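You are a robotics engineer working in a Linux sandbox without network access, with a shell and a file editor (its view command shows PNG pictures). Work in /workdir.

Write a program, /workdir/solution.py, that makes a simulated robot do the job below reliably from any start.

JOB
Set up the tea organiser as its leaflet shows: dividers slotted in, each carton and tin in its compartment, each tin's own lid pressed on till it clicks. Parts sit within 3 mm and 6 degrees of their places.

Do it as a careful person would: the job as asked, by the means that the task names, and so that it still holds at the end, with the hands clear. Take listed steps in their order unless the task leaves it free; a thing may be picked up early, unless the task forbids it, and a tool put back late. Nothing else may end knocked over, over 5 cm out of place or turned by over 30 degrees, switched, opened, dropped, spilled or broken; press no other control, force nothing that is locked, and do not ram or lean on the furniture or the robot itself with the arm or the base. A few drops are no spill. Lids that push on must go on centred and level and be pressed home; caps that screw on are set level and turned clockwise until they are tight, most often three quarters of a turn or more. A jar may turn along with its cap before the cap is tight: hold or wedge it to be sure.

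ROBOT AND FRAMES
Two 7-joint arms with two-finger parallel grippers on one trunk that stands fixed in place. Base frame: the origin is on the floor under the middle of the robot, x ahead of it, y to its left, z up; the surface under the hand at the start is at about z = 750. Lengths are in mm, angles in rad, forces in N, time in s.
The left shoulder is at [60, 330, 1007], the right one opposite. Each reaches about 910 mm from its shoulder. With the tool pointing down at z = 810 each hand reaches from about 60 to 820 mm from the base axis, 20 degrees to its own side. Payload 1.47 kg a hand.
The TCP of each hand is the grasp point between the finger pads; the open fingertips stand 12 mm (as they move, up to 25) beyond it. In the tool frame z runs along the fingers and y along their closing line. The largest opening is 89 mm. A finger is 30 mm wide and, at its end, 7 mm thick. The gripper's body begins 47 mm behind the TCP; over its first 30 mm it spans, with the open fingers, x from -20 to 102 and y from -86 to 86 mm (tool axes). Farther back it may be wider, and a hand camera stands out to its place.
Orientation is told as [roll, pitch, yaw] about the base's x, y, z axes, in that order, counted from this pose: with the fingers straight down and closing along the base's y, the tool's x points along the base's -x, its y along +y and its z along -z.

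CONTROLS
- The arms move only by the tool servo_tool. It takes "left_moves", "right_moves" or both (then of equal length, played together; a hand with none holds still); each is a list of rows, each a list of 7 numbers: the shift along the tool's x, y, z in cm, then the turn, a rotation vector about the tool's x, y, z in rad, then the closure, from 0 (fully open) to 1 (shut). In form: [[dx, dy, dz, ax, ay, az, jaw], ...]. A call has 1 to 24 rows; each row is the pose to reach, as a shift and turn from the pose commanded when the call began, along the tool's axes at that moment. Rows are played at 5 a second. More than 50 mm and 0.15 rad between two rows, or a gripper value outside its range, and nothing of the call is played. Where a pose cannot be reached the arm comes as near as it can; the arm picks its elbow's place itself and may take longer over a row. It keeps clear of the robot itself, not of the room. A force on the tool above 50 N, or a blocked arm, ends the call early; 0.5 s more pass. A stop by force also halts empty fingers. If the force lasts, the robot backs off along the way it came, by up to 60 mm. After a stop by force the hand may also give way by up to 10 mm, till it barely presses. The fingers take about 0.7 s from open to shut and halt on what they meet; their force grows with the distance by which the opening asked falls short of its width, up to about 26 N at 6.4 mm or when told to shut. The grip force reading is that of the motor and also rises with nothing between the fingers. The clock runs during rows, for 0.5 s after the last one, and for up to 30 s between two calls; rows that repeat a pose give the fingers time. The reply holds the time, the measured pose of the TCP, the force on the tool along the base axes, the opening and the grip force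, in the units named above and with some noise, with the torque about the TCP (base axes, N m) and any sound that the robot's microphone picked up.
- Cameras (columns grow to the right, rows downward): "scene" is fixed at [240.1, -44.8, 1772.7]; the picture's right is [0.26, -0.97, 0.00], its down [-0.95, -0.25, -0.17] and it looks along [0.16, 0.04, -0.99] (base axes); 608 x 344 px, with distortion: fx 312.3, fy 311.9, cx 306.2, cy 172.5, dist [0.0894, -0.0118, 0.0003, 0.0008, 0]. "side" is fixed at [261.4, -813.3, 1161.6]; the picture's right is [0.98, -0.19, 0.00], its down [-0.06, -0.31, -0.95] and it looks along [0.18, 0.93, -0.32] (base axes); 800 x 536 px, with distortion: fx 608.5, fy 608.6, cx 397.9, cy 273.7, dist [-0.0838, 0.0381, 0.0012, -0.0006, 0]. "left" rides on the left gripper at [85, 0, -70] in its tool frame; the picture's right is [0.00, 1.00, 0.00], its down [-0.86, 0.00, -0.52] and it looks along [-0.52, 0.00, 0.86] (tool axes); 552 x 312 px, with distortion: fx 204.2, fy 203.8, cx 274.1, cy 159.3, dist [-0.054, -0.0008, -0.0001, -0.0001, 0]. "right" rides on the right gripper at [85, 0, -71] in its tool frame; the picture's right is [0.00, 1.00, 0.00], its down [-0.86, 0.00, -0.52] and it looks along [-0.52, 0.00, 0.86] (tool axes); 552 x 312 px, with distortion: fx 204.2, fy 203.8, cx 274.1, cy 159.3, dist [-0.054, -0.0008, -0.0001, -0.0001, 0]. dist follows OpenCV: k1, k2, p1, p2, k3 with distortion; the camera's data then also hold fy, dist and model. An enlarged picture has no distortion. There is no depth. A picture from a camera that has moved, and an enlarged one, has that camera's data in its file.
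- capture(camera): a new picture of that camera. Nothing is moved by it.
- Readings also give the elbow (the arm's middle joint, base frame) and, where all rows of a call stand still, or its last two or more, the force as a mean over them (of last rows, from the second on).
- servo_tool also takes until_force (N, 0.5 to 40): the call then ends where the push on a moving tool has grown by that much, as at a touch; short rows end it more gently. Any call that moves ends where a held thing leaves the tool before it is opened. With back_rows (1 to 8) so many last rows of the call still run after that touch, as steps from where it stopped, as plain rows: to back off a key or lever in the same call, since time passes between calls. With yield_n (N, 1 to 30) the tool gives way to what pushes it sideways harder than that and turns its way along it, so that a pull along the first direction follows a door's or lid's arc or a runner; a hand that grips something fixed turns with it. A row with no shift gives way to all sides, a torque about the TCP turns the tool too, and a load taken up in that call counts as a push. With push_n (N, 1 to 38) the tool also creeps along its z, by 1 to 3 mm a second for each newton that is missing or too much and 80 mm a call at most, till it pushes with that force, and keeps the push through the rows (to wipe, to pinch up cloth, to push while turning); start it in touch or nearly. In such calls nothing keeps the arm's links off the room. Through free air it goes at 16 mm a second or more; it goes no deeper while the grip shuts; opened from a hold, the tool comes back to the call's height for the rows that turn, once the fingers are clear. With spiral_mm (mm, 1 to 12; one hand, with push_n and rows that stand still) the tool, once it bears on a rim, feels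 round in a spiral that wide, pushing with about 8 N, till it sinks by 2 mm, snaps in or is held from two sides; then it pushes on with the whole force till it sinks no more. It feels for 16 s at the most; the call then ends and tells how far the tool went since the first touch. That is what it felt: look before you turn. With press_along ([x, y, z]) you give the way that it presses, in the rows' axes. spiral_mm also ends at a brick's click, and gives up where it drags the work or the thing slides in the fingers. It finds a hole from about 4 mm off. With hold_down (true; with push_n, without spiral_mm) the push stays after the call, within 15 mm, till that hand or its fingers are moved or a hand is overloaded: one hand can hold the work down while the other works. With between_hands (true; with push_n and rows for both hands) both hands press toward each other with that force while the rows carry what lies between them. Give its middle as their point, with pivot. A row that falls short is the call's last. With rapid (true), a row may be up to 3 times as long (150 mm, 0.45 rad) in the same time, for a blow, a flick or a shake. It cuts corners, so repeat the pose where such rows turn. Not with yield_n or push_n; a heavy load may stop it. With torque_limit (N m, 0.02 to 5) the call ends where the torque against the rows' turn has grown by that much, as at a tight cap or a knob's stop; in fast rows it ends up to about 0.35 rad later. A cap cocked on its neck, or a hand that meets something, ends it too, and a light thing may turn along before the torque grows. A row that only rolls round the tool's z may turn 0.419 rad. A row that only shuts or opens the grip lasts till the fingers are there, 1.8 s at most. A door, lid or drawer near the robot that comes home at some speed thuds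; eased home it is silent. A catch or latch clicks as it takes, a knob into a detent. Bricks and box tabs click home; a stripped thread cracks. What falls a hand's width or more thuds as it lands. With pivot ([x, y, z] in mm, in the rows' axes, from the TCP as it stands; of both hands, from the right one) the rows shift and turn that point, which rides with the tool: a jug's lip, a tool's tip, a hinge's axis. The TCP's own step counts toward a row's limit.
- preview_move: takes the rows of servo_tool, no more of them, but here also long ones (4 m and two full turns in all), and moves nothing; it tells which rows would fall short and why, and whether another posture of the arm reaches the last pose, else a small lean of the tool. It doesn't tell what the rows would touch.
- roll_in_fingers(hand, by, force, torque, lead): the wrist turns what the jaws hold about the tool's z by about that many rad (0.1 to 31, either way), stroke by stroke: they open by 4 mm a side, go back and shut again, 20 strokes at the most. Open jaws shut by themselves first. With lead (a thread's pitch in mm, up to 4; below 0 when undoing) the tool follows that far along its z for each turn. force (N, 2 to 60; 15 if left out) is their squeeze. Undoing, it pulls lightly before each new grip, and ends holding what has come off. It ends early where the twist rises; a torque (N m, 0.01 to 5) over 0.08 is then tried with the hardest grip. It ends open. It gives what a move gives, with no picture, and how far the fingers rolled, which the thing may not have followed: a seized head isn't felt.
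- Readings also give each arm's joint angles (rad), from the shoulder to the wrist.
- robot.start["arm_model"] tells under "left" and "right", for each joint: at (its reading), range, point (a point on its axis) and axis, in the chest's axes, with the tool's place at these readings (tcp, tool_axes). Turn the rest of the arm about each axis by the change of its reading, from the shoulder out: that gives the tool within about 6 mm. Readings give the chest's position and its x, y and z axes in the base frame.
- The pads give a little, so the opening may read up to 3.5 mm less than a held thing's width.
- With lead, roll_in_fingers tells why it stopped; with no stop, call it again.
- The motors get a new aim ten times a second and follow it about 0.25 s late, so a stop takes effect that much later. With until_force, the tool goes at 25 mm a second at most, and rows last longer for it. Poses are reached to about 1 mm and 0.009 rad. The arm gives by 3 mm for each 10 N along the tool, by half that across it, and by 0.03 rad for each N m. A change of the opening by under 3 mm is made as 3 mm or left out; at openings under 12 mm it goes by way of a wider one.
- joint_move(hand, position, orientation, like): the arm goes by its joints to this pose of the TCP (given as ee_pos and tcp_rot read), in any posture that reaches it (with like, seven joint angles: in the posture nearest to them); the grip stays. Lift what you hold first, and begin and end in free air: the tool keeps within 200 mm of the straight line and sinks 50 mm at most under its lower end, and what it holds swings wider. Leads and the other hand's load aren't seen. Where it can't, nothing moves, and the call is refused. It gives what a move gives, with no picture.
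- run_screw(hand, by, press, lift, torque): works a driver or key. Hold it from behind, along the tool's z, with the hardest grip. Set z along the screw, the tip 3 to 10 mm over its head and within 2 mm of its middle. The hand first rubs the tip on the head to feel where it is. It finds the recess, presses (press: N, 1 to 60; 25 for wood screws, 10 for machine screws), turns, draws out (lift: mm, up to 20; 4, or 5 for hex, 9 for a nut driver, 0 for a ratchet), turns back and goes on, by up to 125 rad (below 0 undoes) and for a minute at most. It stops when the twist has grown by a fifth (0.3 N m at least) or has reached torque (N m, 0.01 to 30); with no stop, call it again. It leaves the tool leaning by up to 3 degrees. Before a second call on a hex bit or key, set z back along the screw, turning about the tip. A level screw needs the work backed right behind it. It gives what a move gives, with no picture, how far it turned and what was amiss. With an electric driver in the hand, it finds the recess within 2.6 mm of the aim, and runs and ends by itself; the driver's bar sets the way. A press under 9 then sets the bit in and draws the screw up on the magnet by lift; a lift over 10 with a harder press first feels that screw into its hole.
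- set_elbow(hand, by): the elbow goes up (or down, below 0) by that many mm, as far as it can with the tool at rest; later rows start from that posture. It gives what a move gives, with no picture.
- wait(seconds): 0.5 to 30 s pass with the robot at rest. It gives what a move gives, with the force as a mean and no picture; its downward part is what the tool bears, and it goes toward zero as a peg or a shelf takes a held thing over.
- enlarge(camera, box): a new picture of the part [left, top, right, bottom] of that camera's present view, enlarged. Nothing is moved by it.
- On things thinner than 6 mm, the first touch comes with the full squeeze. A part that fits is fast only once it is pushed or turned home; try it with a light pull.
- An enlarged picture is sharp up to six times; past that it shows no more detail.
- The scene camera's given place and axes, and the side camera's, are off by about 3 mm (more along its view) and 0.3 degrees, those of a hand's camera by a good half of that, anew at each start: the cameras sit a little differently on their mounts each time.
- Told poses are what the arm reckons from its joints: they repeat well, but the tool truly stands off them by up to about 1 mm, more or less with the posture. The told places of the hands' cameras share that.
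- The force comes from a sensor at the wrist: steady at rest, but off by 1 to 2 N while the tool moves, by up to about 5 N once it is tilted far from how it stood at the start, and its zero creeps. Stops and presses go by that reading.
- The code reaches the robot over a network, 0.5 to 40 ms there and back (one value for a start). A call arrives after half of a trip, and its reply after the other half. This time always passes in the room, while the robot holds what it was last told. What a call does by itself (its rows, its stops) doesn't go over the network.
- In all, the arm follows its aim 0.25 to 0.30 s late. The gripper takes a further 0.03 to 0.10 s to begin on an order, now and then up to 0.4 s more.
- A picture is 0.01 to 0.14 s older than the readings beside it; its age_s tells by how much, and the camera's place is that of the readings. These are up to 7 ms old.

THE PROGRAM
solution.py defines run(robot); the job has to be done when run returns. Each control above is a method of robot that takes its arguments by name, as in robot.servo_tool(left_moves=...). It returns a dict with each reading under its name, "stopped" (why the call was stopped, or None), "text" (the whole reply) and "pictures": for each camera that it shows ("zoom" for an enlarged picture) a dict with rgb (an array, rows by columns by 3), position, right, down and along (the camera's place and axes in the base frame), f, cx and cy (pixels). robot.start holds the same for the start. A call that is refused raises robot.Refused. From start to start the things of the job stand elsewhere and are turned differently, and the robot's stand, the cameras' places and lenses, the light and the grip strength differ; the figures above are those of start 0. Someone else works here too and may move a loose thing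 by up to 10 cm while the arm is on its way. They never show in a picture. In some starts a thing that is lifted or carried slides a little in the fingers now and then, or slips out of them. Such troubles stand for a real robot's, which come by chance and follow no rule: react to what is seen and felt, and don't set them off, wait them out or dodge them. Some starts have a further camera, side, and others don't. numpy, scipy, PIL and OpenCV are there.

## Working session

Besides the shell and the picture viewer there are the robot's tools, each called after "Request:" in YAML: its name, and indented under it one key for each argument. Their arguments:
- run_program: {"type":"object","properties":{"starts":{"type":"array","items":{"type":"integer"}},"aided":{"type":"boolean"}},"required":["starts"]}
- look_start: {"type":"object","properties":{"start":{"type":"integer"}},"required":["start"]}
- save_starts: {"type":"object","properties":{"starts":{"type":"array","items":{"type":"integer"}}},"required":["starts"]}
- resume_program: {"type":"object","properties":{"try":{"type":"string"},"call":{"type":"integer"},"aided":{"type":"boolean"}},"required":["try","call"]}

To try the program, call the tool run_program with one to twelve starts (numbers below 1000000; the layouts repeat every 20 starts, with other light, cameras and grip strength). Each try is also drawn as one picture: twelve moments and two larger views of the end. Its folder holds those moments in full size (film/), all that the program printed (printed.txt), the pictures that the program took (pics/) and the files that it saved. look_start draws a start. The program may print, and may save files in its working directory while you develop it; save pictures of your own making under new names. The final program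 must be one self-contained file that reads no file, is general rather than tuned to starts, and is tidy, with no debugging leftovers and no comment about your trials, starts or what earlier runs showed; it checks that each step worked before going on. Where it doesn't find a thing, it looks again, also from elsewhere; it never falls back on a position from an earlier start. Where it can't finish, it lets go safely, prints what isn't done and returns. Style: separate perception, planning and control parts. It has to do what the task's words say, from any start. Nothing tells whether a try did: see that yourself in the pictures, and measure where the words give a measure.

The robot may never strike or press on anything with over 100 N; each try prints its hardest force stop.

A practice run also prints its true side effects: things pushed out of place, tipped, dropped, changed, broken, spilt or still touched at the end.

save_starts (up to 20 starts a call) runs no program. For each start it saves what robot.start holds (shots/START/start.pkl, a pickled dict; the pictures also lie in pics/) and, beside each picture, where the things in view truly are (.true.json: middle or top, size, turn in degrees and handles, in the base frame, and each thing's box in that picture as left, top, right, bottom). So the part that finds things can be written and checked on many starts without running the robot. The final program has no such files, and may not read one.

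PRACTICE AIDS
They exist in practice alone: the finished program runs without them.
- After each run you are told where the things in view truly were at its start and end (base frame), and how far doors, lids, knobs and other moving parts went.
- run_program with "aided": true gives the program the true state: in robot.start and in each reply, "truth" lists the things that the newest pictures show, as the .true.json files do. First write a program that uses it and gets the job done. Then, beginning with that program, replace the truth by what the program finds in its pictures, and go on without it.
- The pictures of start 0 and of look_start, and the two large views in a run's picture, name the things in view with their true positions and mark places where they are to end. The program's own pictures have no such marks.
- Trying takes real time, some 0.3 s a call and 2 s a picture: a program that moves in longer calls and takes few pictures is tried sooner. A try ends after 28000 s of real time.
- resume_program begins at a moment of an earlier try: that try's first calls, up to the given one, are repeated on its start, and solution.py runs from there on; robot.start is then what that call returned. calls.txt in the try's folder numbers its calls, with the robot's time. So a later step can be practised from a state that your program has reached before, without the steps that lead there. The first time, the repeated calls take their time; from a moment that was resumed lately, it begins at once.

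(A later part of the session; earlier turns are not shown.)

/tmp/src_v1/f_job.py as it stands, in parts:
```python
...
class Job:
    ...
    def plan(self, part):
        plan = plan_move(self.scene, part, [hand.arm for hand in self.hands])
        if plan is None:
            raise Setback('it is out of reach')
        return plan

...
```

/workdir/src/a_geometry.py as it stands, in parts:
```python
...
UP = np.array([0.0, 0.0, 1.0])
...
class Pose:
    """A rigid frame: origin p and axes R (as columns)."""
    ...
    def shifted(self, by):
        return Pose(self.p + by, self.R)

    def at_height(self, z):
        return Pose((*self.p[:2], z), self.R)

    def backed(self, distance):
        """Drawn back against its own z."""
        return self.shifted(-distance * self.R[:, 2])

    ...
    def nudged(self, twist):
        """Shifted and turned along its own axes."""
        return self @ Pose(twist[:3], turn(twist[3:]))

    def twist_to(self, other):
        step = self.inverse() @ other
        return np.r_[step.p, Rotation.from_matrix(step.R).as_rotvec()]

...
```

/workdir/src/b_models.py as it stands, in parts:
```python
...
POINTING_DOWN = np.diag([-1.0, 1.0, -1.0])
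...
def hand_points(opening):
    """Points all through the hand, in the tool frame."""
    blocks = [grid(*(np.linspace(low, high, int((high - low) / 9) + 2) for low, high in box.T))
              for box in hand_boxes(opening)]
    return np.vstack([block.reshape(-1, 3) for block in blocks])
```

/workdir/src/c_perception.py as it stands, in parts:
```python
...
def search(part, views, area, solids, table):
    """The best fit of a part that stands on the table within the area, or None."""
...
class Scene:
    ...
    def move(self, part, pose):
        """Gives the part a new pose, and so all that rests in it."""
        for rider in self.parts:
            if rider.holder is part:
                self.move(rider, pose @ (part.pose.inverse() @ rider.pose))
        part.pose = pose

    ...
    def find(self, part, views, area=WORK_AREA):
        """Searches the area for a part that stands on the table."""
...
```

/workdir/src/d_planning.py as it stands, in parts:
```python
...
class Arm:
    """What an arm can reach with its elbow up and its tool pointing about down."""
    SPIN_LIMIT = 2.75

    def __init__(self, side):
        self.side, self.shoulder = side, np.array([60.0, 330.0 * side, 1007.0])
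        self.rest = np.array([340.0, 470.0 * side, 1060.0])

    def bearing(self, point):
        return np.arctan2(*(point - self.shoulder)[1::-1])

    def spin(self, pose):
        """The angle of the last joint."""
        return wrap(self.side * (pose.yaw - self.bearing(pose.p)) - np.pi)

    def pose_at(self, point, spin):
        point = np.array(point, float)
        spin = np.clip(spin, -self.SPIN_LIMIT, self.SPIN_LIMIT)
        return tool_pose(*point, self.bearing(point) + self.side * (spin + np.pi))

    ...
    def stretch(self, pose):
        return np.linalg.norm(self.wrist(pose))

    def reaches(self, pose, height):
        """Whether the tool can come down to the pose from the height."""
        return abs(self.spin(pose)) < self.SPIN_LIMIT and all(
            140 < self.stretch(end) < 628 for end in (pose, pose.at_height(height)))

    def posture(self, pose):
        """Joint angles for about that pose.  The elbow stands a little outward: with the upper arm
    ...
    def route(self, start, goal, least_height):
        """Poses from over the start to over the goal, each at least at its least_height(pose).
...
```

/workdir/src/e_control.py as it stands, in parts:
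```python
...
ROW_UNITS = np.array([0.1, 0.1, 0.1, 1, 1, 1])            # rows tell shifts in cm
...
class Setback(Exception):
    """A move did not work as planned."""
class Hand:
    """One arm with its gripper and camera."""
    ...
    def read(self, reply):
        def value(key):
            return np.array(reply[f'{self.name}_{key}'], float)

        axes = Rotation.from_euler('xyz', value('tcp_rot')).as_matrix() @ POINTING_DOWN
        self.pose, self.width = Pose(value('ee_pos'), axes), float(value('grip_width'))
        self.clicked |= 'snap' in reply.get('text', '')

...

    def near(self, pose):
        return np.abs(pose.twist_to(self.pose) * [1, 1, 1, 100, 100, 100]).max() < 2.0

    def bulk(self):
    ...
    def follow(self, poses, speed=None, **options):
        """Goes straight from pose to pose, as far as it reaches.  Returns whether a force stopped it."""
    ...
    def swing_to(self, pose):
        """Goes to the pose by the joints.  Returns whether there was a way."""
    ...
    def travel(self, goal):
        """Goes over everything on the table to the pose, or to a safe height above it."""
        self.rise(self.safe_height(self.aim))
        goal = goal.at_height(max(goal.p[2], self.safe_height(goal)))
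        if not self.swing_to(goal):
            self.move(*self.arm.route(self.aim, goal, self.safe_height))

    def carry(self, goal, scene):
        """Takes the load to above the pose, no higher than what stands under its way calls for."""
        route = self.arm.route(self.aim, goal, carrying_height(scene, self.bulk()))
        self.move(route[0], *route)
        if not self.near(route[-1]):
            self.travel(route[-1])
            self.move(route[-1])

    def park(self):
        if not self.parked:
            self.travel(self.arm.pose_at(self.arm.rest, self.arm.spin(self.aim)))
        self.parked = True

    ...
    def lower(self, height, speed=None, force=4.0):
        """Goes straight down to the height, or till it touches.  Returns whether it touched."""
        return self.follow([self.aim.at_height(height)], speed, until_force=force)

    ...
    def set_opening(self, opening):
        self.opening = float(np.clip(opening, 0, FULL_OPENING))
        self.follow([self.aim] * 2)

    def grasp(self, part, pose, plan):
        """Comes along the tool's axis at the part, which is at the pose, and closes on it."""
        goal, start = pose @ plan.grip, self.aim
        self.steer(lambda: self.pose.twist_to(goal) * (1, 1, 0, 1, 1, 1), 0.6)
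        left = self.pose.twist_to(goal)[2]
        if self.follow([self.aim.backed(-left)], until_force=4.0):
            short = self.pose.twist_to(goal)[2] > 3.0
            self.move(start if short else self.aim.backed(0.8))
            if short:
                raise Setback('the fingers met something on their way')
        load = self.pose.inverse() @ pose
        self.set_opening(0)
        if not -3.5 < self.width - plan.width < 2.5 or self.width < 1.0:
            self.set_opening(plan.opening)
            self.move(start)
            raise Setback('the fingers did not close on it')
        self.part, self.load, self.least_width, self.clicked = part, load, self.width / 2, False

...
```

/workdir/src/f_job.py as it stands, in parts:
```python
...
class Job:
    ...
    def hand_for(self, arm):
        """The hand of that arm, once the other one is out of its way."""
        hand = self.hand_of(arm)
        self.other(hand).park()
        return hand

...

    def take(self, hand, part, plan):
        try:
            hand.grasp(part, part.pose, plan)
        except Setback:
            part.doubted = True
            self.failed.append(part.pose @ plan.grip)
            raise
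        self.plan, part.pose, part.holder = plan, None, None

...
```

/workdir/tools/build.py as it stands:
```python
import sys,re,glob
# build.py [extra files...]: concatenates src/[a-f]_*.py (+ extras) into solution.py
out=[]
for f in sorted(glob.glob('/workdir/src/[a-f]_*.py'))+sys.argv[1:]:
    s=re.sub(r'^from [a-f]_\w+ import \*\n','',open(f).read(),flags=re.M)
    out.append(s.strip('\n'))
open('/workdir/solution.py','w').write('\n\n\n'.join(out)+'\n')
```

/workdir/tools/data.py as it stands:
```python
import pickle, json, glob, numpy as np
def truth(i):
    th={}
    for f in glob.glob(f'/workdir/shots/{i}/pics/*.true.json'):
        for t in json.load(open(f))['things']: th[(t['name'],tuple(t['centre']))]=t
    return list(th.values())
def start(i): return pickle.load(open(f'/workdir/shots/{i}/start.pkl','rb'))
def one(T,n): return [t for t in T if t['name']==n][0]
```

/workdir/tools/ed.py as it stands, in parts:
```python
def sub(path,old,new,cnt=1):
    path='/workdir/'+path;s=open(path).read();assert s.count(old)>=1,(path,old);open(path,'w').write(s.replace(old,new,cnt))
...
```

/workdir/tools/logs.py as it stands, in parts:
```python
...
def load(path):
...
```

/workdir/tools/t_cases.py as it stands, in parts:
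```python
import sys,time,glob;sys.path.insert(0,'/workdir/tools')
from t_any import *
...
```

```bash
cd /workdir && cat tools/tr.sh; grep -n "OUT\|refused" runs/030_start28/trace.txt | cut -c1-260 | head -20; echo; grep -n "OUT\|refused" runs/030_start25/trace.txt | cut -c1-260 | head -30
```

```text
#!/bin/bash
# tr.sh run from to [width]
awk -v a=$2 -v b=$3 '$1>=a && $1<=b' runs/$1/trace.txt | sed -e 's/np\.[a-z0-9]*//g; s/  */ /g; s/\[ /[/g; s/ q \[[^]]*\]//' | cut -c1-${4:-170}
232:164 t247    s r 3 {'until_force': 4.0} [240.8, 268.3, 935.9] [0.002, 0.003, -0.061] w 62.0 F [-0.1, -0.2, -0.1] [0.03, 0.0, 0.02] q [ 1.1  0.6  0.3 -1.7] OUT  
240:168 t250    s r 3 {'until_force': 4.0} [242.2, 268.0, 926.9] [0.0, 0.003, -0.061] w 62.0 F [0.3, -0.3, 0.2] [0.04, 0.06, 0.02] q [ 1.1  0.6  0.3 -1.7] OUT  

338:223 t0 SETBACK refused joint_move [203.74926160806598, -254.96910061578672, 957.1444045796154] it found no way there; nothing moved
339:224 t361    s r 13  [217.7, -246.1, 953.4] [-0.131, -0.674, 1.698] w 88.8 F [-0.1, -0.3, 0.6] [-0.02, -0.03, -0.01] q [-2.9  1.5  2.5  1.6] OUT  
341:226 t363    s r 4 {'until_force': 4.0} [217.8, -246.1, 953.4] [-0.131, -0.674, 1.698] w 62.2 F [-0.1, -0.4, 0.3] [0.01, -0.03, -0.02] q [-2.9  1.5  2.5  1.6] OUT  
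343:227 t364    s r 5  [217.8, -246.1, 953.4] [-0.131, -0.674, 1.698] w 62.2 F [-0.4, -0.1, 0.4] [-0.02, -0.07, -0.05] q [-2.9  1.5  2.5  1.6] OUT  
345:228 t364    s r 5  [217.8, -246.1, 953.4] [-0.131, -0.674, 1.698] w 62.2 F [-0.2, -0.3, 0.2] [0.02, -0.05, -0.03] q [-2.9  1.5  2.5  1.6] OUT  
347:229 t365    s r 5  [217.8, -246.1, 953.4] [-0.131, -0.674, 1.698] w 62.2 F [-0.3, -0.3, 0.1] [0.01, -0.06, -0.04] q [-2.9  1.5  2.5  1.6] OUT  
349:230 t366    s r 5  [217.8, -246.1, 953.4] [-0.131, -0.674, 1.698] w 62.2 F [-0.1, -0.1, 0.1] [0.0, -0.04, -0.02] q [-2.9  1.5  2.5  1.6] OUT  
351:231 t367    s r 5  [217.8, -246.1, 953.4] [-0.131, -0.674, 1.698] w 62.2 F [-0.3, -0.3, 0.3] [0.0, -0.06, -0.04] q [-2.9  1.5  2.5  1.6] OUT  
353:232 t368    s r 5  [217.8, -246.1, 953.4] [-0.131, -0.674, 1.698] w 62.2 F [-0.5, -0.2, 0.2] [0.0, -0.08, -0.06] q [-2.9  1.5  2.5  1.6] OUT  
355:233 t368    s r 5  [217.8, -246.1, 953.4] [-0.131, -0.674, 1.698] w 62.2 F [-0.1, -0.2, 0.1] [0.01, -0.04, -0.02] q [-2.9  1.5  2.5  1.6] OUT  
357:234 t369    s r 5  [217.8, -246.1, 953.4] [-0.131, -0.674, 1.698] w 62.2 F [-0.4, -0.1, 0.3] [-0.02, -0.07, -0.05] q [-2.9  1.5  2.5  1.6] OUT  
359:235 t370    s r 5  [217.8, -246.1, 953.4] [-0.131, -0.674, 1.698] w 62.2 F [-0.3, -0.5, 0.4] [0.02, -0.05, -0.03] q [-2.9  1.5  2.5  1.6] OUT  
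361:236 t371    s r 5  [217.8, -246.1, 953.4] [-0.131, -0.674, 1.698] w 62.2 F [-0.6, -0.3, 0.1] [0.03, -0.09, -0.06] q [-2.9  1.5  2.5  1.6] OUT  
377:246 t392    s r 4 {'until_force': 4.0} [214.2, -253.5, 916.6] [-0.169, 0.778, -1.649] w 62.2 F [-0.5, -0.2, 0.5] [-0.02, -0.09, -0.06] q [-3.   1.1  2.4 -1.7] OUT  
381:248 t394    s r 3 {'until_force': 4.0} [221.7, -300.8, 869.4] [-0.168, 0.778, -1.648] w 62.2 F [-0.5, -0.3, 0.3] [0.0, -0.09, -0.07] q [-3.   0.8  2.3 -2. ] OUT  
423:274 t0 SETBACK refused joint_move [159.1472376918327, -301.4961086581344, 949.0] it found no way there; nothing moved
424:275 t450    s r 18  [174.5, -246.6, 949.0] [-0.031, 0.551, -0.785] w 88.4 F [-0.5, -0.4, 0.5] [0.03, -0.1, -0.06] q [-2.5  1.1  2.6 -1.9] OUT  
428:278 t458    s r 7  [173.4, -250.7, 822.2] [-0.028, 0.573, -0.836] w 61.4 F [-0.3, -0.3, 0.6] [0.01, -0.09, -0.05] q [-2.8  0.7  2.7 -2.3] OUT  
430:279 t459    s r 6  [173.4, -250.7, 822.2] [-0.028, 0.573, -0.834] w 61.4 F [-0.4, -0.6, 0.1] [0.08, -0.07, -0.07] q [-2.8  0.7  2.7 -2.3] OUT  
432:280 t460    s r 6  [173.4, -250.7, 822.2] [-0.028, 0.573, -0.834] w 61.4 F [-0.4, -0.2, 0.7] [-0.01, -0.11, -0.05] q [-2.8  0.7  2.7 -2.3] OUT  
434:281 t460    s r 6  [173.4, -250.7, 822.2] [-0.028, 0.573, -0.834] w 61.4 F [-0.3, -0.3, 0.4] [0.03, -0.09, -0.05] q [-2.8  0.7  2.7 -2.3] OUT  
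436:282 t461    s r 6  [173.4, -250.7, 822.2] [-0.028, 0.573, -0.834] w 61.4 F [-0.6, -0.4, 0.3] [0.04, -0.11, -0.07] q [-2.8  0.7  2.7 -2.3] OUT  
438:283 t462    s r 6  [173.4, -250.7, 822.2] [-0.028, 0.573, -0.834] w 61.4 F [-0.2, -0.4, 0.5] [0.03, -0.07, -0.05] q [-2.8  0.7  2.7 -2.3] OUT  
440:284 t463    s r 6  [173.4, -250.7, 822.2] [-0.028, 0.573, -0.834] w 61.4 F [-0.3, -0.4, 0.0] [0.06, -0.06, -0.06] q [-2.8  0.7  2.7 -2.3] OUT  
442:285 t463    s r 6  [173.4, -250.7, 822.2] [-0.028, 0.573, -0.834] w 61.4 F [-0.5, -0.4, 0.6] [0.02, -0.12, -0.07] q [-2.8  0.7  2.7 -2.3] OUT  
444:286 t464    s r 6  [173.4, -250.7, 822.2] [-0.028, 0.573, -0.834] w 61.4 F [-0.4, -0.2, 0.4] [0.01, -0.09, -0.05] q [-2.8  0.7  2.7 -2.3] OUT  
446:287 t465    s r 6  [173.4, -250.7, 822.2] [-0.028, 0.573, -0.834] w 61.4 F [-0.5, -0.3, 0.3] [0.03, -0.1, -0.07] q [-2.8  0.7  2.7 -2.3] OUT  
461:295 t0 SETBACK refused joint_move [159.67766212080366, -301.16994803903447, 956.1312273605573] it found no way there; nothing moved
462:296 t486    s r 15  [212.1, -289.6, 949.0] [0.026, -0.513, 1.657] w 88.4 F [-0.6, -0.3, 0.6] [0.01, -0.11, -0.06] q [-2.7  1.4  2.4  1.8] OUT  
464:298 t491    s r 4 {'until_force': 4.0} [212.4, -288.9, 894.8] [0.03, -0.515, 1.654] w 61.4 F [-0.4, -0.2, 0.4] [0.0, -0.09, -0.04] q [-3.   1.2  2.5  1.5] OUT  
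```

```bash
cd /workdir && python3 - <<'E'
import pickle
for r in ('030_start28','030_start25'):
    T=pickle.load(open(f'runs/{r}/texts.pkl','rb'))
    n=0
    for k,t in T.items():
        if 'out of reach' in t:
            i=t.find('out of reach');print(r,k,repr(t[max(0,i-200):i+300]));n+=1
            if n>2:break
E
grep -l OUT runs/0[12]*/trace.txt runs/030*/trace.txt | while read f; do echo $f $(grep -c OUT $f); done
```

```text
030_start28 164 ".1]\nright_moment: [0.03, 0.0, 0.02]\nright_grip_width: 62.0\nright_grip_force: 0.0\nright_joint angles: [1.093, 0.576, 0.257, 1.354, -0.143, 1.23, -1.723]\nright_elbow: [141.0, -143.9, 1224.7]\nright hand out of reach, approached as far as the arm can: row 1 (row 1: the arm would meet the other arm; short by 19.0 mm and 0.0 rad)\nright joints allow a turn about the tool's z of: [5.061, -1.396]\nchest position: [-0.0, 0.1, 1007.2]\nchest axes: [[1.0, 0.0, 0.0], [0.0, 1.0, 0.0], [0.0, 0.0, 1.0]]"
030_start28 168 "]\nright_moment: [0.04, 0.06, 0.02]\nright_grip_width: 62.0\nright_grip_force: 0.1\nright_joint angles: [1.087, 0.581, 0.258, 1.372, -0.147, 1.206, -1.723]\nright_elbow: [143.0, -144.1, 1224.0]\nright hand out of reach, approached as far as the arm can: row 1 (row 1: the arm would meet the other arm; short by 31.0 mm and 0.0 rad)\nright joints allow a turn about the tool's z of: [0.0, -1.396]\nchest position: [-0.0, 0.1, 1007.2]\nchest axes: [[1.0, 0.0, 0.0], [0.0, 1.0, 0.0], [0.0, 0.0, 1.0]]"
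030_start25 224 "ight_moment: [-0.02, -0.03, -0.01]\nright_grip_width: 88.8\nright_grip_force: 0.1\nright_joint angles: [-2.901, 1.506, 2.524, 3.053, 0.049, 1.408, 1.625]\nright_elbow: [-214.0, -427.9, 1067.9]\nright hand out of reach, approached as far as the arm can: row 11 (row 11: the arm would meet the robot's body; short by 7.0 mm and 0.035 rad)\nright joints allow a turn about the tool's z of: [1.047, 0.0]\nchest position: [0.0, -0.1, 1006.8]\nchest axes: [[1.0, -0.0001, 0.0], [0.0001, 1.0, 0.0], [0.0, 0.0, 1.0]]"
030_start25 226 "right_moment: [0.01, -0.03, -0.02]\nright_grip_width: 62.2\nright_grip_force: 0.1\nright_joint angles: [-2.901, 1.506, 2.524, 3.053, 0.049, 1.407, 1.625]\nright_elbow: [-214.1, -429.1, 1067.8]\nright hand out of reach, approached as far as the arm can: row 1 (row 1: the arm would meet the robot's body; short by 33.0 mm and 0.0 rad)\nright joints allow a turn about the tool's z of: [1.047, 0.0]\nchest position: [0.0, -0.1, 1006.8]\nchest axes: [[1.0, 0.0, 0.0], [0.0, 1.0, 0.0], [0.0, 0.0, 1.0]]"
030_start25 227 "ight_moment: [-0.02, -0.07, -0.05]\nright_grip_width: 62.2\nright_grip_force: 0.0\nright_joint angles: [-2.901, 1.506, 2.524, 3.053, 0.049, 1.407, 1.625]\nright_elbow: [-214.1, -429.1, 1067.8]\nright hand out of reach, approached as far as the arm can: row 1 (row 1: the arm would meet the robot's body; short by 29.0 mm and 0.035 rad)\nright joints allow a turn about the tool's z of: [1.047, 0.0]\nchest position: [0.0, -0.1, 1006.8]\nchest axes: [[1.0, 0.0, 0.0], [0.0, 1.0, 0.0], [0.0, 0.0, 1.0]]"
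runs/026_start0/trace.txt 1
runs/026_start1/trace.txt 25
runs/026_start4/trace.txt 12
runs/027_start0/trace.txt 1
runs/028_start23/trace.txt 9
runs/030_start25/trace.txt 51
runs/030_start28/trace.txt 2
```

```bash
cd /workdir && cat > tools/x_probe.py <<'E'
import re
def run(robot):
    hands=[Hand(robot,'right'),Hand(robot,'left')]
    for h in hands: h.park()
    h=hands[0];out=[]
    first=True
    for cy,dirs in ((330,(-0.2,-0.7)),(-330,(0.0,0.5,1.0))):
      for d in dirs:
        u=np.array([np.cos(d),np.sin(d),0])
        for z in (790,950):
          for lean,spins in ((0,(-2.4,-1.6,-0.8,0,0.8,1.6,2.4)),(0.6,(-1.6,0,1.6)),(-0.6,(-1.6,0,1.6))):
            if lean and (z>800 or d not in (-0.2,0.5)): continue
            res=[]
            for spin in spins:
                rs=np.arange(330,90,-10.0)
                p0=np.array([60,cy,z])+u*rs[0]
                R=h.arm.pose_at(np.array([60,cy,z])+u*200,spin).nudged([0,0,0,0,lean,0]).R
                start=Pose(p0,R).at_height(1000)
                if not h.swing_to(start): res.append((spin,'noway'));continue
                rows=[[*map(float,h.aim.twist_to(Pose(np.array([60,cy,z])+u*r,R))*ROW_UNITS),0.3] for r in rs]
                try: t=robot.preview_move(right_moves=rows)['text']
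                except robot.Refused as e: t=str(e)
                if first: print(t[:900]);first=False
                m=re.search(r'row (\d+): ([^;]*)',t)
                k=int(m.group(1))-1 if m else None
                if m:
                    P=Pose(np.array([60,cy,z])+u*rs[k],R);pts=P@hand_points(62.)
                    dist=np.hypot(pts[:,0]-60,pts[:,1]-cy)
                    res.append((spin,int(rs[k]),m.group(2)[-9:],int(dist.min()),int(h.arm.stretch(P))))
                else: res.append((spin,None))
            out.append(f'{cy} d{d} z{z} lean{lean} {res}')
    open('probe.txt','w').write('\n'.join(out))
E
python3 tools/build.py tools/x_probe.py
```

```text
(no output)
```

Request:
run_program:
  starts: [28]
  aided: true

```text
start 28: the program ran to its end; ended at 186 s after 163 calls; force stops 0; side effects: none; picture: runs/031_start28/film.png
truly, at the start (base frame, mm): tea organiser middle [448.0, 51.0, 771.0], turned -89.0 degrees; long divider middle [329.0, 63.0, 772.0], turned -87.0 degrees; short divider middle [259.0, 60.0, 772.0], turned -87.0 degrees; short divider middle [294.0, 61.0, 772.0], turned -87.0 degrees; red tea tin middle [666.0, -169.0, 783.0], turned -76.0 degrees; green tea tin middle [325.0, -89.0, 783.0], turned -174.0 degrees; blue tea tin middle [455.0, -115.0, 783.0], turned -17.0 degrees; sugar carton middle [439.0, 215.0, 794.0], turned -91.0 degrees; stirrer carton middle [330.0, 232.0, 806.0], turned -144.0 degrees; sweetener carton middle [241.0, 268.0, 784.0], turned -3.0 degrees; red tin lid middle [576.0, 214.0, 755.0], turned -13.0 degrees; green tin lid middle [573.0, -123.0, 755.0], turned 61.0 degrees; blue tin lid middle [594.0, 10.0, 755.0], turned 171.0 degrees; medium paper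 cup middle [453.0, 365.0, 789.0], turned -70.0 degrees; small paper cup middle [560.0, 340.0, 780.0], turned 98.0 degrees; large paper cup middle [533.0, 440.0, 796.0], turned 98.0 degrees
truly, at the end (base frame, mm): tea organiser middle [448.0, 51.0, 771.0], turned -89.0 degrees; long divider middle [329.0, 63.0, 772.0], turned -87.0 degrees; short divider middle [259.0, 60.0, 772.0], turned -87.0 degrees; short divider middle [294.0, 61.0, 772.0], turned -87.0 degrees; red tea tin middle [666.0, -169.0, 783.0], turned -76.0 degrees; green tea tin middle [325.0, -89.0, 783.0], turned -174.0 degrees; blue tea tin middle [455.0, -115.0, 783.0], turned -17.0 degrees; sugar carton middle [439.0, 215.0, 794.0], turned -91.0 degrees; stirrer carton middle [330.0, 232.0, 806.0], turned -144.0 degrees; sweetener carton middle [241.0, 268.0, 784.0], turned -3.0 degrees; red tin lid middle [576.0, 214.0, 755.0], turned -13.0 degrees; green tin lid middle [573.0, -123.0, 755.0], turned 61.0 degrees; blue tin lid middle [594.0, 10.0, 755.0], turned 171.0 degrees; large paper cup middle [293.0, 390.0, 796.0], turned -43.0 degrees; medium paper cup middle [413.0, 460.0, 789.0], turned -43.0 degrees; divider stand middle [294.0, 61.0, 757.0], turned -87.0 degrees
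right hand would fall short: row 22, 23, 24 (row 22: the arm would meet the robot's body; short by 5.0 mm and 0.0 rad; no clear posture reaches the last pose from here)
```

```bash
cd /workdir && cat runs/031_start28/probe.txt | sed "s/'//g"
```

```text
330 d-0.2 z790 lean0 [(-2.4, 120, "ots body", 58, 571), (-1.6, 170, "ots body", 58, 572), (-0.8, 120, other arm, 55, 571), (0, 150, "ots body", 69, 571), (0.8, 130, other arm, 54, 571), (1.6, 120, other arm, 62, 571), (2.4, 120, other arm, 47, 571)]
330 d-0.2 z790 lean0.6 [(-1.6, noway), (0, 150, "ots body", 68, 432), (1.6, 250, other arm, 88, 591)]
330 d-0.2 z790 lean-0.6 [(-1.6, 250, other arm, 101, 583), (0, noway), (1.6, noway)]
330 d-0.2 z950 lean0 [(-2.4, 150, other arm, 83, 601), (-1.6, 160, other arm, 48, 602), (-0.8, 140, other arm, 75, 601), (0, 140, other arm, 59, 601), (0.8, 110, other arm, 34, 601), (1.6, 110, other arm, 53, 601), (2.4, 140, other arm, 66, 601)]
330 d-0.7 z790 lean0 [(-2.4, 140, "ots body", 63, 504), (-1.6, 140, "ots body", 47, 504), (-0.8, 160, "ots body", 55, 495), (0, 130, "ots body", 59, 509), (0.8, 140, "ots body", 66, 504), (1.6, 120, other arm, 55, 514), (2.4, 120, other arm, 54, 514)]
330 d-0.7 z950 lean0 [(-2.4, 140, other arm, 63, 538), (-1.6, 190, other arm, 89, 517), (-0.8, 150, other arm, 46, 533), (0, 180, other arm, 106, 521), (0.8, 140, other arm, 66, 538), (1.6, 130, other arm, 64, 543), (2.4, 140, other arm, 72, 538)]
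-330 d0.0 z790 lean0 [(-2.4, 210, "ots body", 133, 137), (-1.6, 210, "ots body", 129, 137), (-0.8, 210, "ots body", 133, 137), (0, 210, "ots body", 154, 137), (0.8, 210, "ots body", 133, 137), (1.6, 210, "ots body", 129, 137), (2.4, 200, "ots body", 124, 127)]
-330 d0.0 z950 lean0 [(-2.4, 160, "ots body", 92, 207), (-1.6, 160, "ots body", 79, 207), (-0.8, 120, "ots body", 43, 195), (0, 120, "ots body", 64, 195), (0.8, 150, "ots body", 73, 203), (1.6, 160, "ots body", 79, 207), (2.4, 150, "ots body", 85, 203)]
-330 d0.5 z790 lean0 [(-2.4, 200, "ots body", 124, 127), (-1.6, 200, "ots body", 119, 127), (-0.8, 200, "ots body", 123, 127), (0, 200, "ots body", 144, 127), (0.8, 200, "ots body", 123, 127), (1.6, 200, "ots body", 119, 127), (2.4, 200, "ots body", 124, 127)]
-330 d0.5 z790 lean0.6 [(-1.6, 170, "ots body", 92, 170), (0, 290, "ots body", 130, 75), (1.6, 140, "ots body", 63, 155)]
-330 d0.5 z790 lean-0.6 [(-1.6, 140, "ots body", 61, 152), (0, None), (1.6, 180, "ots body", 100, 172)]
-330 d0.5 z950 lean0 [(-2.4, 130, "ots body", 68, 197), (-1.6, 160, "ots body", 79, 207), (-0.8, 120, "ots body", 43, 195), (0, 120, "ots body", 64, 195), (0.8, 130, "ots body", 53, 197), (1.6, 150, "ots body", 69, 203), (2.4, 140, "ots body", 77, 200)]
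-330 d1.0 z790 lean0 [(-2.4, 200, "ots body", 124, 127), (-1.6, 200, "ots body", 119, 127), (-0.8, 200, "ots body", 123, 127), (0, 200, "ots body", 144, 127), (0.8, 200, "ots body", 123, 127), (1.6, 200, "ots body", 119, 127), (2.4, 200, "ots body", 124, 127)]
-330 d1.0 z950 lean0 [(-2.4, 130, "ots body", 68, 197), (-1.6, 160, "ots body", 79, 207), (-0.8, 130, "ots body", 53, 197), (0, 110, "ots body", 54, 193), (0.8, 130, "ots body", 53, 197), (1.6, 150, "ots body", 69, 203), (2.4, 140, "ots body", 77, 200)]
```

```bash
cd /workdir && cp -r src /tmp/src_v6 && cat > /tmp/e1.py <<'E'
import sys;sys.path.insert(0,'/workdir/tools')
from ed import *
sub(D,'''    SPIN_LIMIT = 2.75

    def __init__(self, side):
        self.side, self.shoulder = side, np.array([60.0, 330.0 * side, 1007.0])
''','''    SPIN_LIMIT = 2.75
    HAND = hand_points(62.0)

    def __init__(self, side):
        self.side, self.shoulder = side, np.array([60.0, 330.0 * side, 1007.0])
        self.columns = self.shoulder[:2] * [(1, 1), (1, -1)]      # on which the two arms stand
''')
sub(D,'''        """Whether the tool can come down to the pose from the height."""
        return abs(self.spin(pose)) < self.SPIN_LIMIT and all(
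            140 < self.stretch(end) < 628 for end in (pose, pose.at_height(height)))
''','''        """Whether the tool can come down to the pose from the height."""
        return (abs(self.spin(pose)) < self.SPIN_LIMIT
                and all(140 < self.stretch(end) < 628 for end in (pose, pose.at_height(height)))
                and np.linalg.norm((pose @ self.HAND)[:, None, :2] - self.columns, axis=2).min() > 105)
''')
sub(E,'''    def near(self, pose):
        return np.abs(pose.twist_to(self.pose) * [1, 1, 1, 100, 100, 100]).max() < 2.0
''','''    def near(self, pose, tolerance=2.0):
        return np.abs(pose.twist_to(self.pose) * [1, 1, 1, 100, 100, 100]).max() < tolerance
''')
sub(E,'''            self.travel(route[-1])
            self.move(route[-1])
''','''            self.travel(route[-1])
            self.move(route[-1])
        if not self.near(route[-1], 10.0):
            raise Setback(f'the {self.name} hand does not get there')
''')
sub(E,'''        if self.follow([self.aim.backed(-left)], until_force=4.0):
            short = self.pose.twist_to(goal)[2] > 3.0
            self.move(start if short else self.aim.backed(0.8))
            if short:
                raise Setback('the fingers met something on their way')
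''','''        touched = self.follow([self.aim.backed(-left)], until_force=4.0)
        if self.pose.twist_to(goal)[2] > 3.0:
            self.move(start)
            raise Setback('the fingers did not get to it')
        if touched:
            self.move(self.aim.backed(0.8))
''')
sub(F,'''    def take(self, hand, part, plan):
''','''    def reach_for(self, part, plan):
        """Brings the plan's hand high over the place from which it comes at the part."""
        hand, goal = self.hand_for(plan.arm), part.pose @ plan.grip
        hand.travel(goal.backed(RUN_UP))
        if not hand.near(goal.backed(RUN_UP).at_height(hand.pose.p[2]), 10.0):
            self.failed.append(goal)
            raise Setback(f'the {hand.name} hand does not get there')
        return hand

    def take(self, hand, part, plan):
''')
E
grep -n "goal.backed(45)" -B6 -A10 src/f_job.py | head -5; python3 - <<'E'
import sys;sys.path.insert(0,'/workdir/src')
from d_planning import *
print(len(hand_points(62.)))
H=hand_points(62.)
for p,r in (([240.8,268.3,800],[0,0,-0.061]),([240.8,268.3,800],[0,0,3.08]),([203.7,-255,957],[-0.131,-0.674,1.698]),([214.2,-253.5,916.6],[-0.169,0.778,-1.649]),([159,-301,949],[-0.031,0.551,-0.785]),([159.7,-301,949],[0.026,-0.513,1.657])):
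    P=Pose(p,Rotation.from_euler('xyz',r).as_matrix()@POINTING_DOWN)
    print(p,np.linalg.norm((P@H)[:,None,:2]-np.array([(60,330),(60,-330)]),axis=2).min().round(),Arm(-1).stretch(P).round())
E
```

```text
283-        """Takes a part however it lies."""
284-        plan = plan_rescue(self.scene, part, self.arms, self.failed)
285-        part.doubted = True
286-        if plan is None:
287-            raise Setback('the fingers cannot get at it')
5054
[240.8, 268.3, 800] 81.0 550.0
[240.8, 268.3, 800] 128.0 550.0
[203.7, -255, 957] 62.0 194.0
[214.2, -253.5, 916.6] 84.0 193.0
[159, -301, 949] 58.0 211.0
[159.7, -301, 949] 23.0 198.0
```

```bash
cd /workdir && python3 - <<'E'
s=open('/tmp/e1.py').read()
i=s.index("sub(F,'''    def take(")
s=s[:i]+'''sub(F,"""    def take(self, hand, part, plan):
""",\'\'\'    def reach_for(self, part, plan, start):
        """Brings the plan's hand high over the start of its way to the part."""
        hand = self.hand_for(plan.arm)
        hand.travel(start)
        if not hand.near(start.at_height(hand.pose.p[2]), 10.0):
            self.failed.append(part.pose @ plan.grip)
            raise Setback(f'the {hand.name} hand does not get there')
        return hand

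    def take(self, hand, part, plan):
\'\'\')
sub(F,"""        hand = self.hand_for(plan.arm)
        hand.travel(part.pose @ plan.grip)
        if part.kind == 'tin' and""","""        hand = self.reach_for(part, plan, part.pose @ plan.grip)
        if part.kind == 'tin' and""")
sub(F,"""        hand, goal = self.hand_for(plan.arm), part.pose @ plan.grip
        start = goal.backed(45)
        hand.travel(start)
        hand.set_opening(plan.opening)
        if hand.lower(start.p[2]):
            self.failed.append(goal)
""","""        start = (part.pose @ plan.grip).backed(45)
        hand = self.reach_for(part, plan, start)
        hand.set_opening(plan.opening)
        if hand.lower(start.p[2]):
            self.failed.append(part.pose @ plan.grip)
""")
sub(C,"pose.shifted(-UP * gap * (gap < 2.0))","pose.shifted(-UP * gap * (-6.0 < gap < 2.0))")
'''
open('/tmp/e1.py','w').write(s)
E
python3 /tmp/e1.py && sed -n 1,40p tools/t_plan.py && time python3 tools/t_plan.py 2>&1 | tail -25 | cut -c1-220
```

```text
import sys,time;sys.path.insert(0,'/workdir/tools')
from logs import *
from d_planning import *
from t_survey import tname
import data
arms=[Arm(-1),Arm(1)]
def scene(i):
    T=data.truth(i);S=Scene()
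    sh=sorted([t for t in T if t['name']=='short divider'],key=lambda t:-t['centre'][0])
    for p in S.parts:
        if p.kind=='stand': p.pose=tpose(sh[0]).at_height(750)
        elif 'short' in p.name: p.pose=tpose(sh[p.name[0]=='r'])
        else: p.pose=tpose(th(T,tname(p)))
    S.clutter=np.vstack([np.array([*t['centre'][:2],0])+circle(t['size'][0]/2,z,48) for t in T if 'cup' in t['name'] for z in np.arange(t['foot_top_z'][1],750,-13)]+[grid([S.organiser.pose.p[0]+225],np.arange(-150,250,5.),[834]).reshape(-1,3)])
    S.table=Solid.box((215,-330,0),(760,380,2000));return S
if __name__=='__main__':
  for i in range(20):
    S=scene(i);t0=time.time();out=[]
    for p in S.parts[2:]:
        pl=plan_move(S,p,arms,[])
        if pl is None: out.append(p.name+' NONE');p.pose=p.home.pose@p.place;continue
        a,b=p.pose@pl.grip,p.home.pose@pl.seat@pl.grip
        r=[clearance(a,pl.width+4.6,S.obstacles(p)),clearance(b,pl.width+4.6,S.obstacles(p,p.home))]
        p.pose=None
        R=pl.arm.route(a,b,carrying_height(S,np.vstack([hand_points(pl.width),pl.grip.inverse()@p.shape.points])))
        h=[(q@pl.grip.inverse()).p[2]-750 for q in R]
        out.append('%s%d/%d%s h%d-%d'%('RL'[pl.arm.side>0],*np.floor(r),'' if pl.grip.tilt<0.01 else '(%.2f)'%pl.grip.tilt,h[0],max(h)))
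        p.pose=p.home.pose@pl.seat
    print(i,' '.join(out),round(time.time()-t0,1))
0 R6/15 h62-62 R6/3 h62-62 R6/3 h62-62 L15/8 h62-62 L15/15 h62-62 L15/15 h62-114 R12/6 h62-138 R15/1 h62-138 R15/3 h62-94 R11/2 h62-138 L13/2 h133-133 R15/2 h133-138 2.6
1 L6/15 h62-62 R6/3 h62-62 R6/3 h62-62 L14/8 h62-108 L15/15 h62-62 L15/15(0.12) h133-133 R15/6 h62-138 R15/1 h62-114 R15/3 h62-94 R15/2 h62-138 R15/7(0.12) h76-138 L15/7(0.12) h62-138 3.5
2 R6/15 h62-62 L6/3 h62-62 L6/3 h62-62 L15/8 h62-62 L14/15 h133-133 L15/15 h62-114 R15/7 h62-138 R15/1 h62-138 R15/3 h62-94 R15/2 h62-138 R12/7(0.12) h126-138 L9/2 h79-138 2.7
3 R6/15 h62-62 L6/3 h62-62 R6/3 h62-62 L15/8 h62-62 L15/15 h133-133 L15/15 h62-114 R15/6 h62-138 R15/1 h62-114 R15/3 h62-94 R15/2 h62-138 R15/2 h62-138 L13/2 h79-138 2.4
4 R6/15 h62-62 R6/3 h62-62 R6/3 h62-62 L15/8 h108-108 L15/15 h62-62 L15/15 h62-114 R15/6 h78-138 R15/1 h62-114 R15/3 h62-94 R15/2 h62-138 L14/2 h62-114 L14/2 h62-137 2.5
5 R6/15 h62-86 R6/3 h62-62 R6/3 h62-62 L15/8 h62-62 L15/15 h62-62 L15/15 h62-114 R15/6 h62-138 R15/1 h62-138 R15/3 h62-94 R15/2 h64-138 R14/2 h132-138 L12/2 h87-138 2.5
6 R6/15 h62-62 L6/3 h62-62 R6/3 h62-62 L15/8 h108-108 L15/15 h62-62 R15/15 h62-114 R15/6 h62-138 R15/1 h62-114 R15/3 h62-94 R15/2 h62-138 L12/2 h71-137 L12/2 h66-138 2.7
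7 L6/15 h62-62 L6/3 h62-62 L6/3 h62-62 L15/8 h62-62 L15/15 h132-132 L15/15 h66-114 R15/6 h62-138 R15/1 h62-138 R15/3 h62-94 R15/2(0.12) h132-138 L12/2 h62-114 L15/7(0.12) h62-138 3.4
8 L6/15 h62-62 L6/3 h62-62 L6/3 h62-62 R15/8 h108-132 L12/15 h62-62 L15/15 h62-114 R15/6 h62-138 R11/0 h133-138 R15/3 h62-94 R15/2 h62-138 L15/2 h62-114 L12/2 h78-138 4.1
9 R6/15 h62-62 R6/3 h62-62 R6/3 h62-62 L15/8 h62-62 L15/15 h62-62 L15/15 h62-114 R15/6 h62-138 R15/1 h62-114 R15/3 h62-94 R15/2 h62-138 L13/2 h66-138 R15/2 h62-96 2.7
10 L6/15 h62-62 L6/3 h62-62 L6/3 h62-62 L15/8 h62-62 L12/15 h84-132 L15/15 h62-114 R15/6 h62-138 R15/1 h62-114 R15/3 h62-94 R15/2 h79-138 L12/2 h64-135 L5/2 h90-138 2.8
11 L6/15 h62-62 L6/3 h62-62 L6/3 h62-62 L15/8 h84-108 L15/15 h62-132 L15/15 h66-114 R15/6 h62-138 R15/1 h62-114 R15/3 h62-94 R15/2 h62-138 R15/5(0.22) h67-138 L15/2 h71-138 3.5
12 R6/15 h62-62 R6/3 h62-62 R6/3 h62-62 L15/8 h62-62 L15/15 h62-94 L15/15 h62-114 R15/12 h62-138 R15/1 h62-114 R15/1 h62-138 R15/2 h62-138 R13/2 h71-114 L13/2 h79-96 2.5
13 L6/15 h62-62 L6/3 h62-62 L6/3 h62-62 L15/8 h62-62 L15/15 h62-132 L15/15 h62-114 R15/6 h62-138 R15/1 h62-114 R15/3 h62-138 R15/2 h62-138 R14/2 h71-114 R13/2 h66-96 2.6
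14 L6/15 h62-62 L6/3 h62-62 L6/3 h62-62 L15/8 h62-64 L15/15 h132-132 L15/15 h90-114 R15/6 h62-138 R15/1 h62-114 R15/3 h62-94 L8/2 h90-138 R15/2 h62-138 L15/2 h64-138 2.6
15 L6/15 h62-62 L6/3 h62-62 L6/3 h62-62 L15/8 h108-108 L15/15 h62-62 L15/15 h62-114 R15/6 h62-138 R15/1 h62-138 R15/3 h62-94 R15/2 h71-138 R12/2 h71-138 R11/2 h91-138 2.3
16 R6/15 h62-62 R6/3 h62-62 R6/3 h62-62 L10/8 h62-108 L15/15 h62-62 L15/15 h62-114 R15/6 h62-138 R15/1 h62-114 R15/3 h62-94 R9/2 h79-138 R15/2 h67-138 L15/2 h79-138 2.4
17 R6/15 h62-62 R6/3 h62-62 R6/3 h62-62 L15/8 h62-108 L15/15 h62-62 L15/15 h62-114 R15/6 h62-138 R15/1 h62-114 R15/3 h62-94 R15/2 h62-138 R13/2 h66-138 R5/2 h90-138 2.9
18 R6/15 h62-62 R6/3 h62-62 R6/3 h62-62 L15/8 h62-108 L15/15 h62-62 L15/15 h62-114 R15/6 h62-138 R15/1 h62-114 R15/3 h62-94 R15/2 h62-138 R14/2 h79-138 R13/2 h87-138 3.2
19 R6/15 h84-108 R6/3 h62-62 R6/3 h62-62 R15/8 h84-130 L15/15 h62-62 R15/15 h62-114 R15/6 h62-138 R15/1 h62-138 R15/3 h62-94 R15/2 h62-138 R1/5(0.22) h62-138 R11/2 h89-138 3.9
real	0m58.833s
user	0m54.710s
sys	0m4.296s
```

```bash
cd /workdir && python3 tools/build.py tools/x_debug.py
```

```text
(no output)
```

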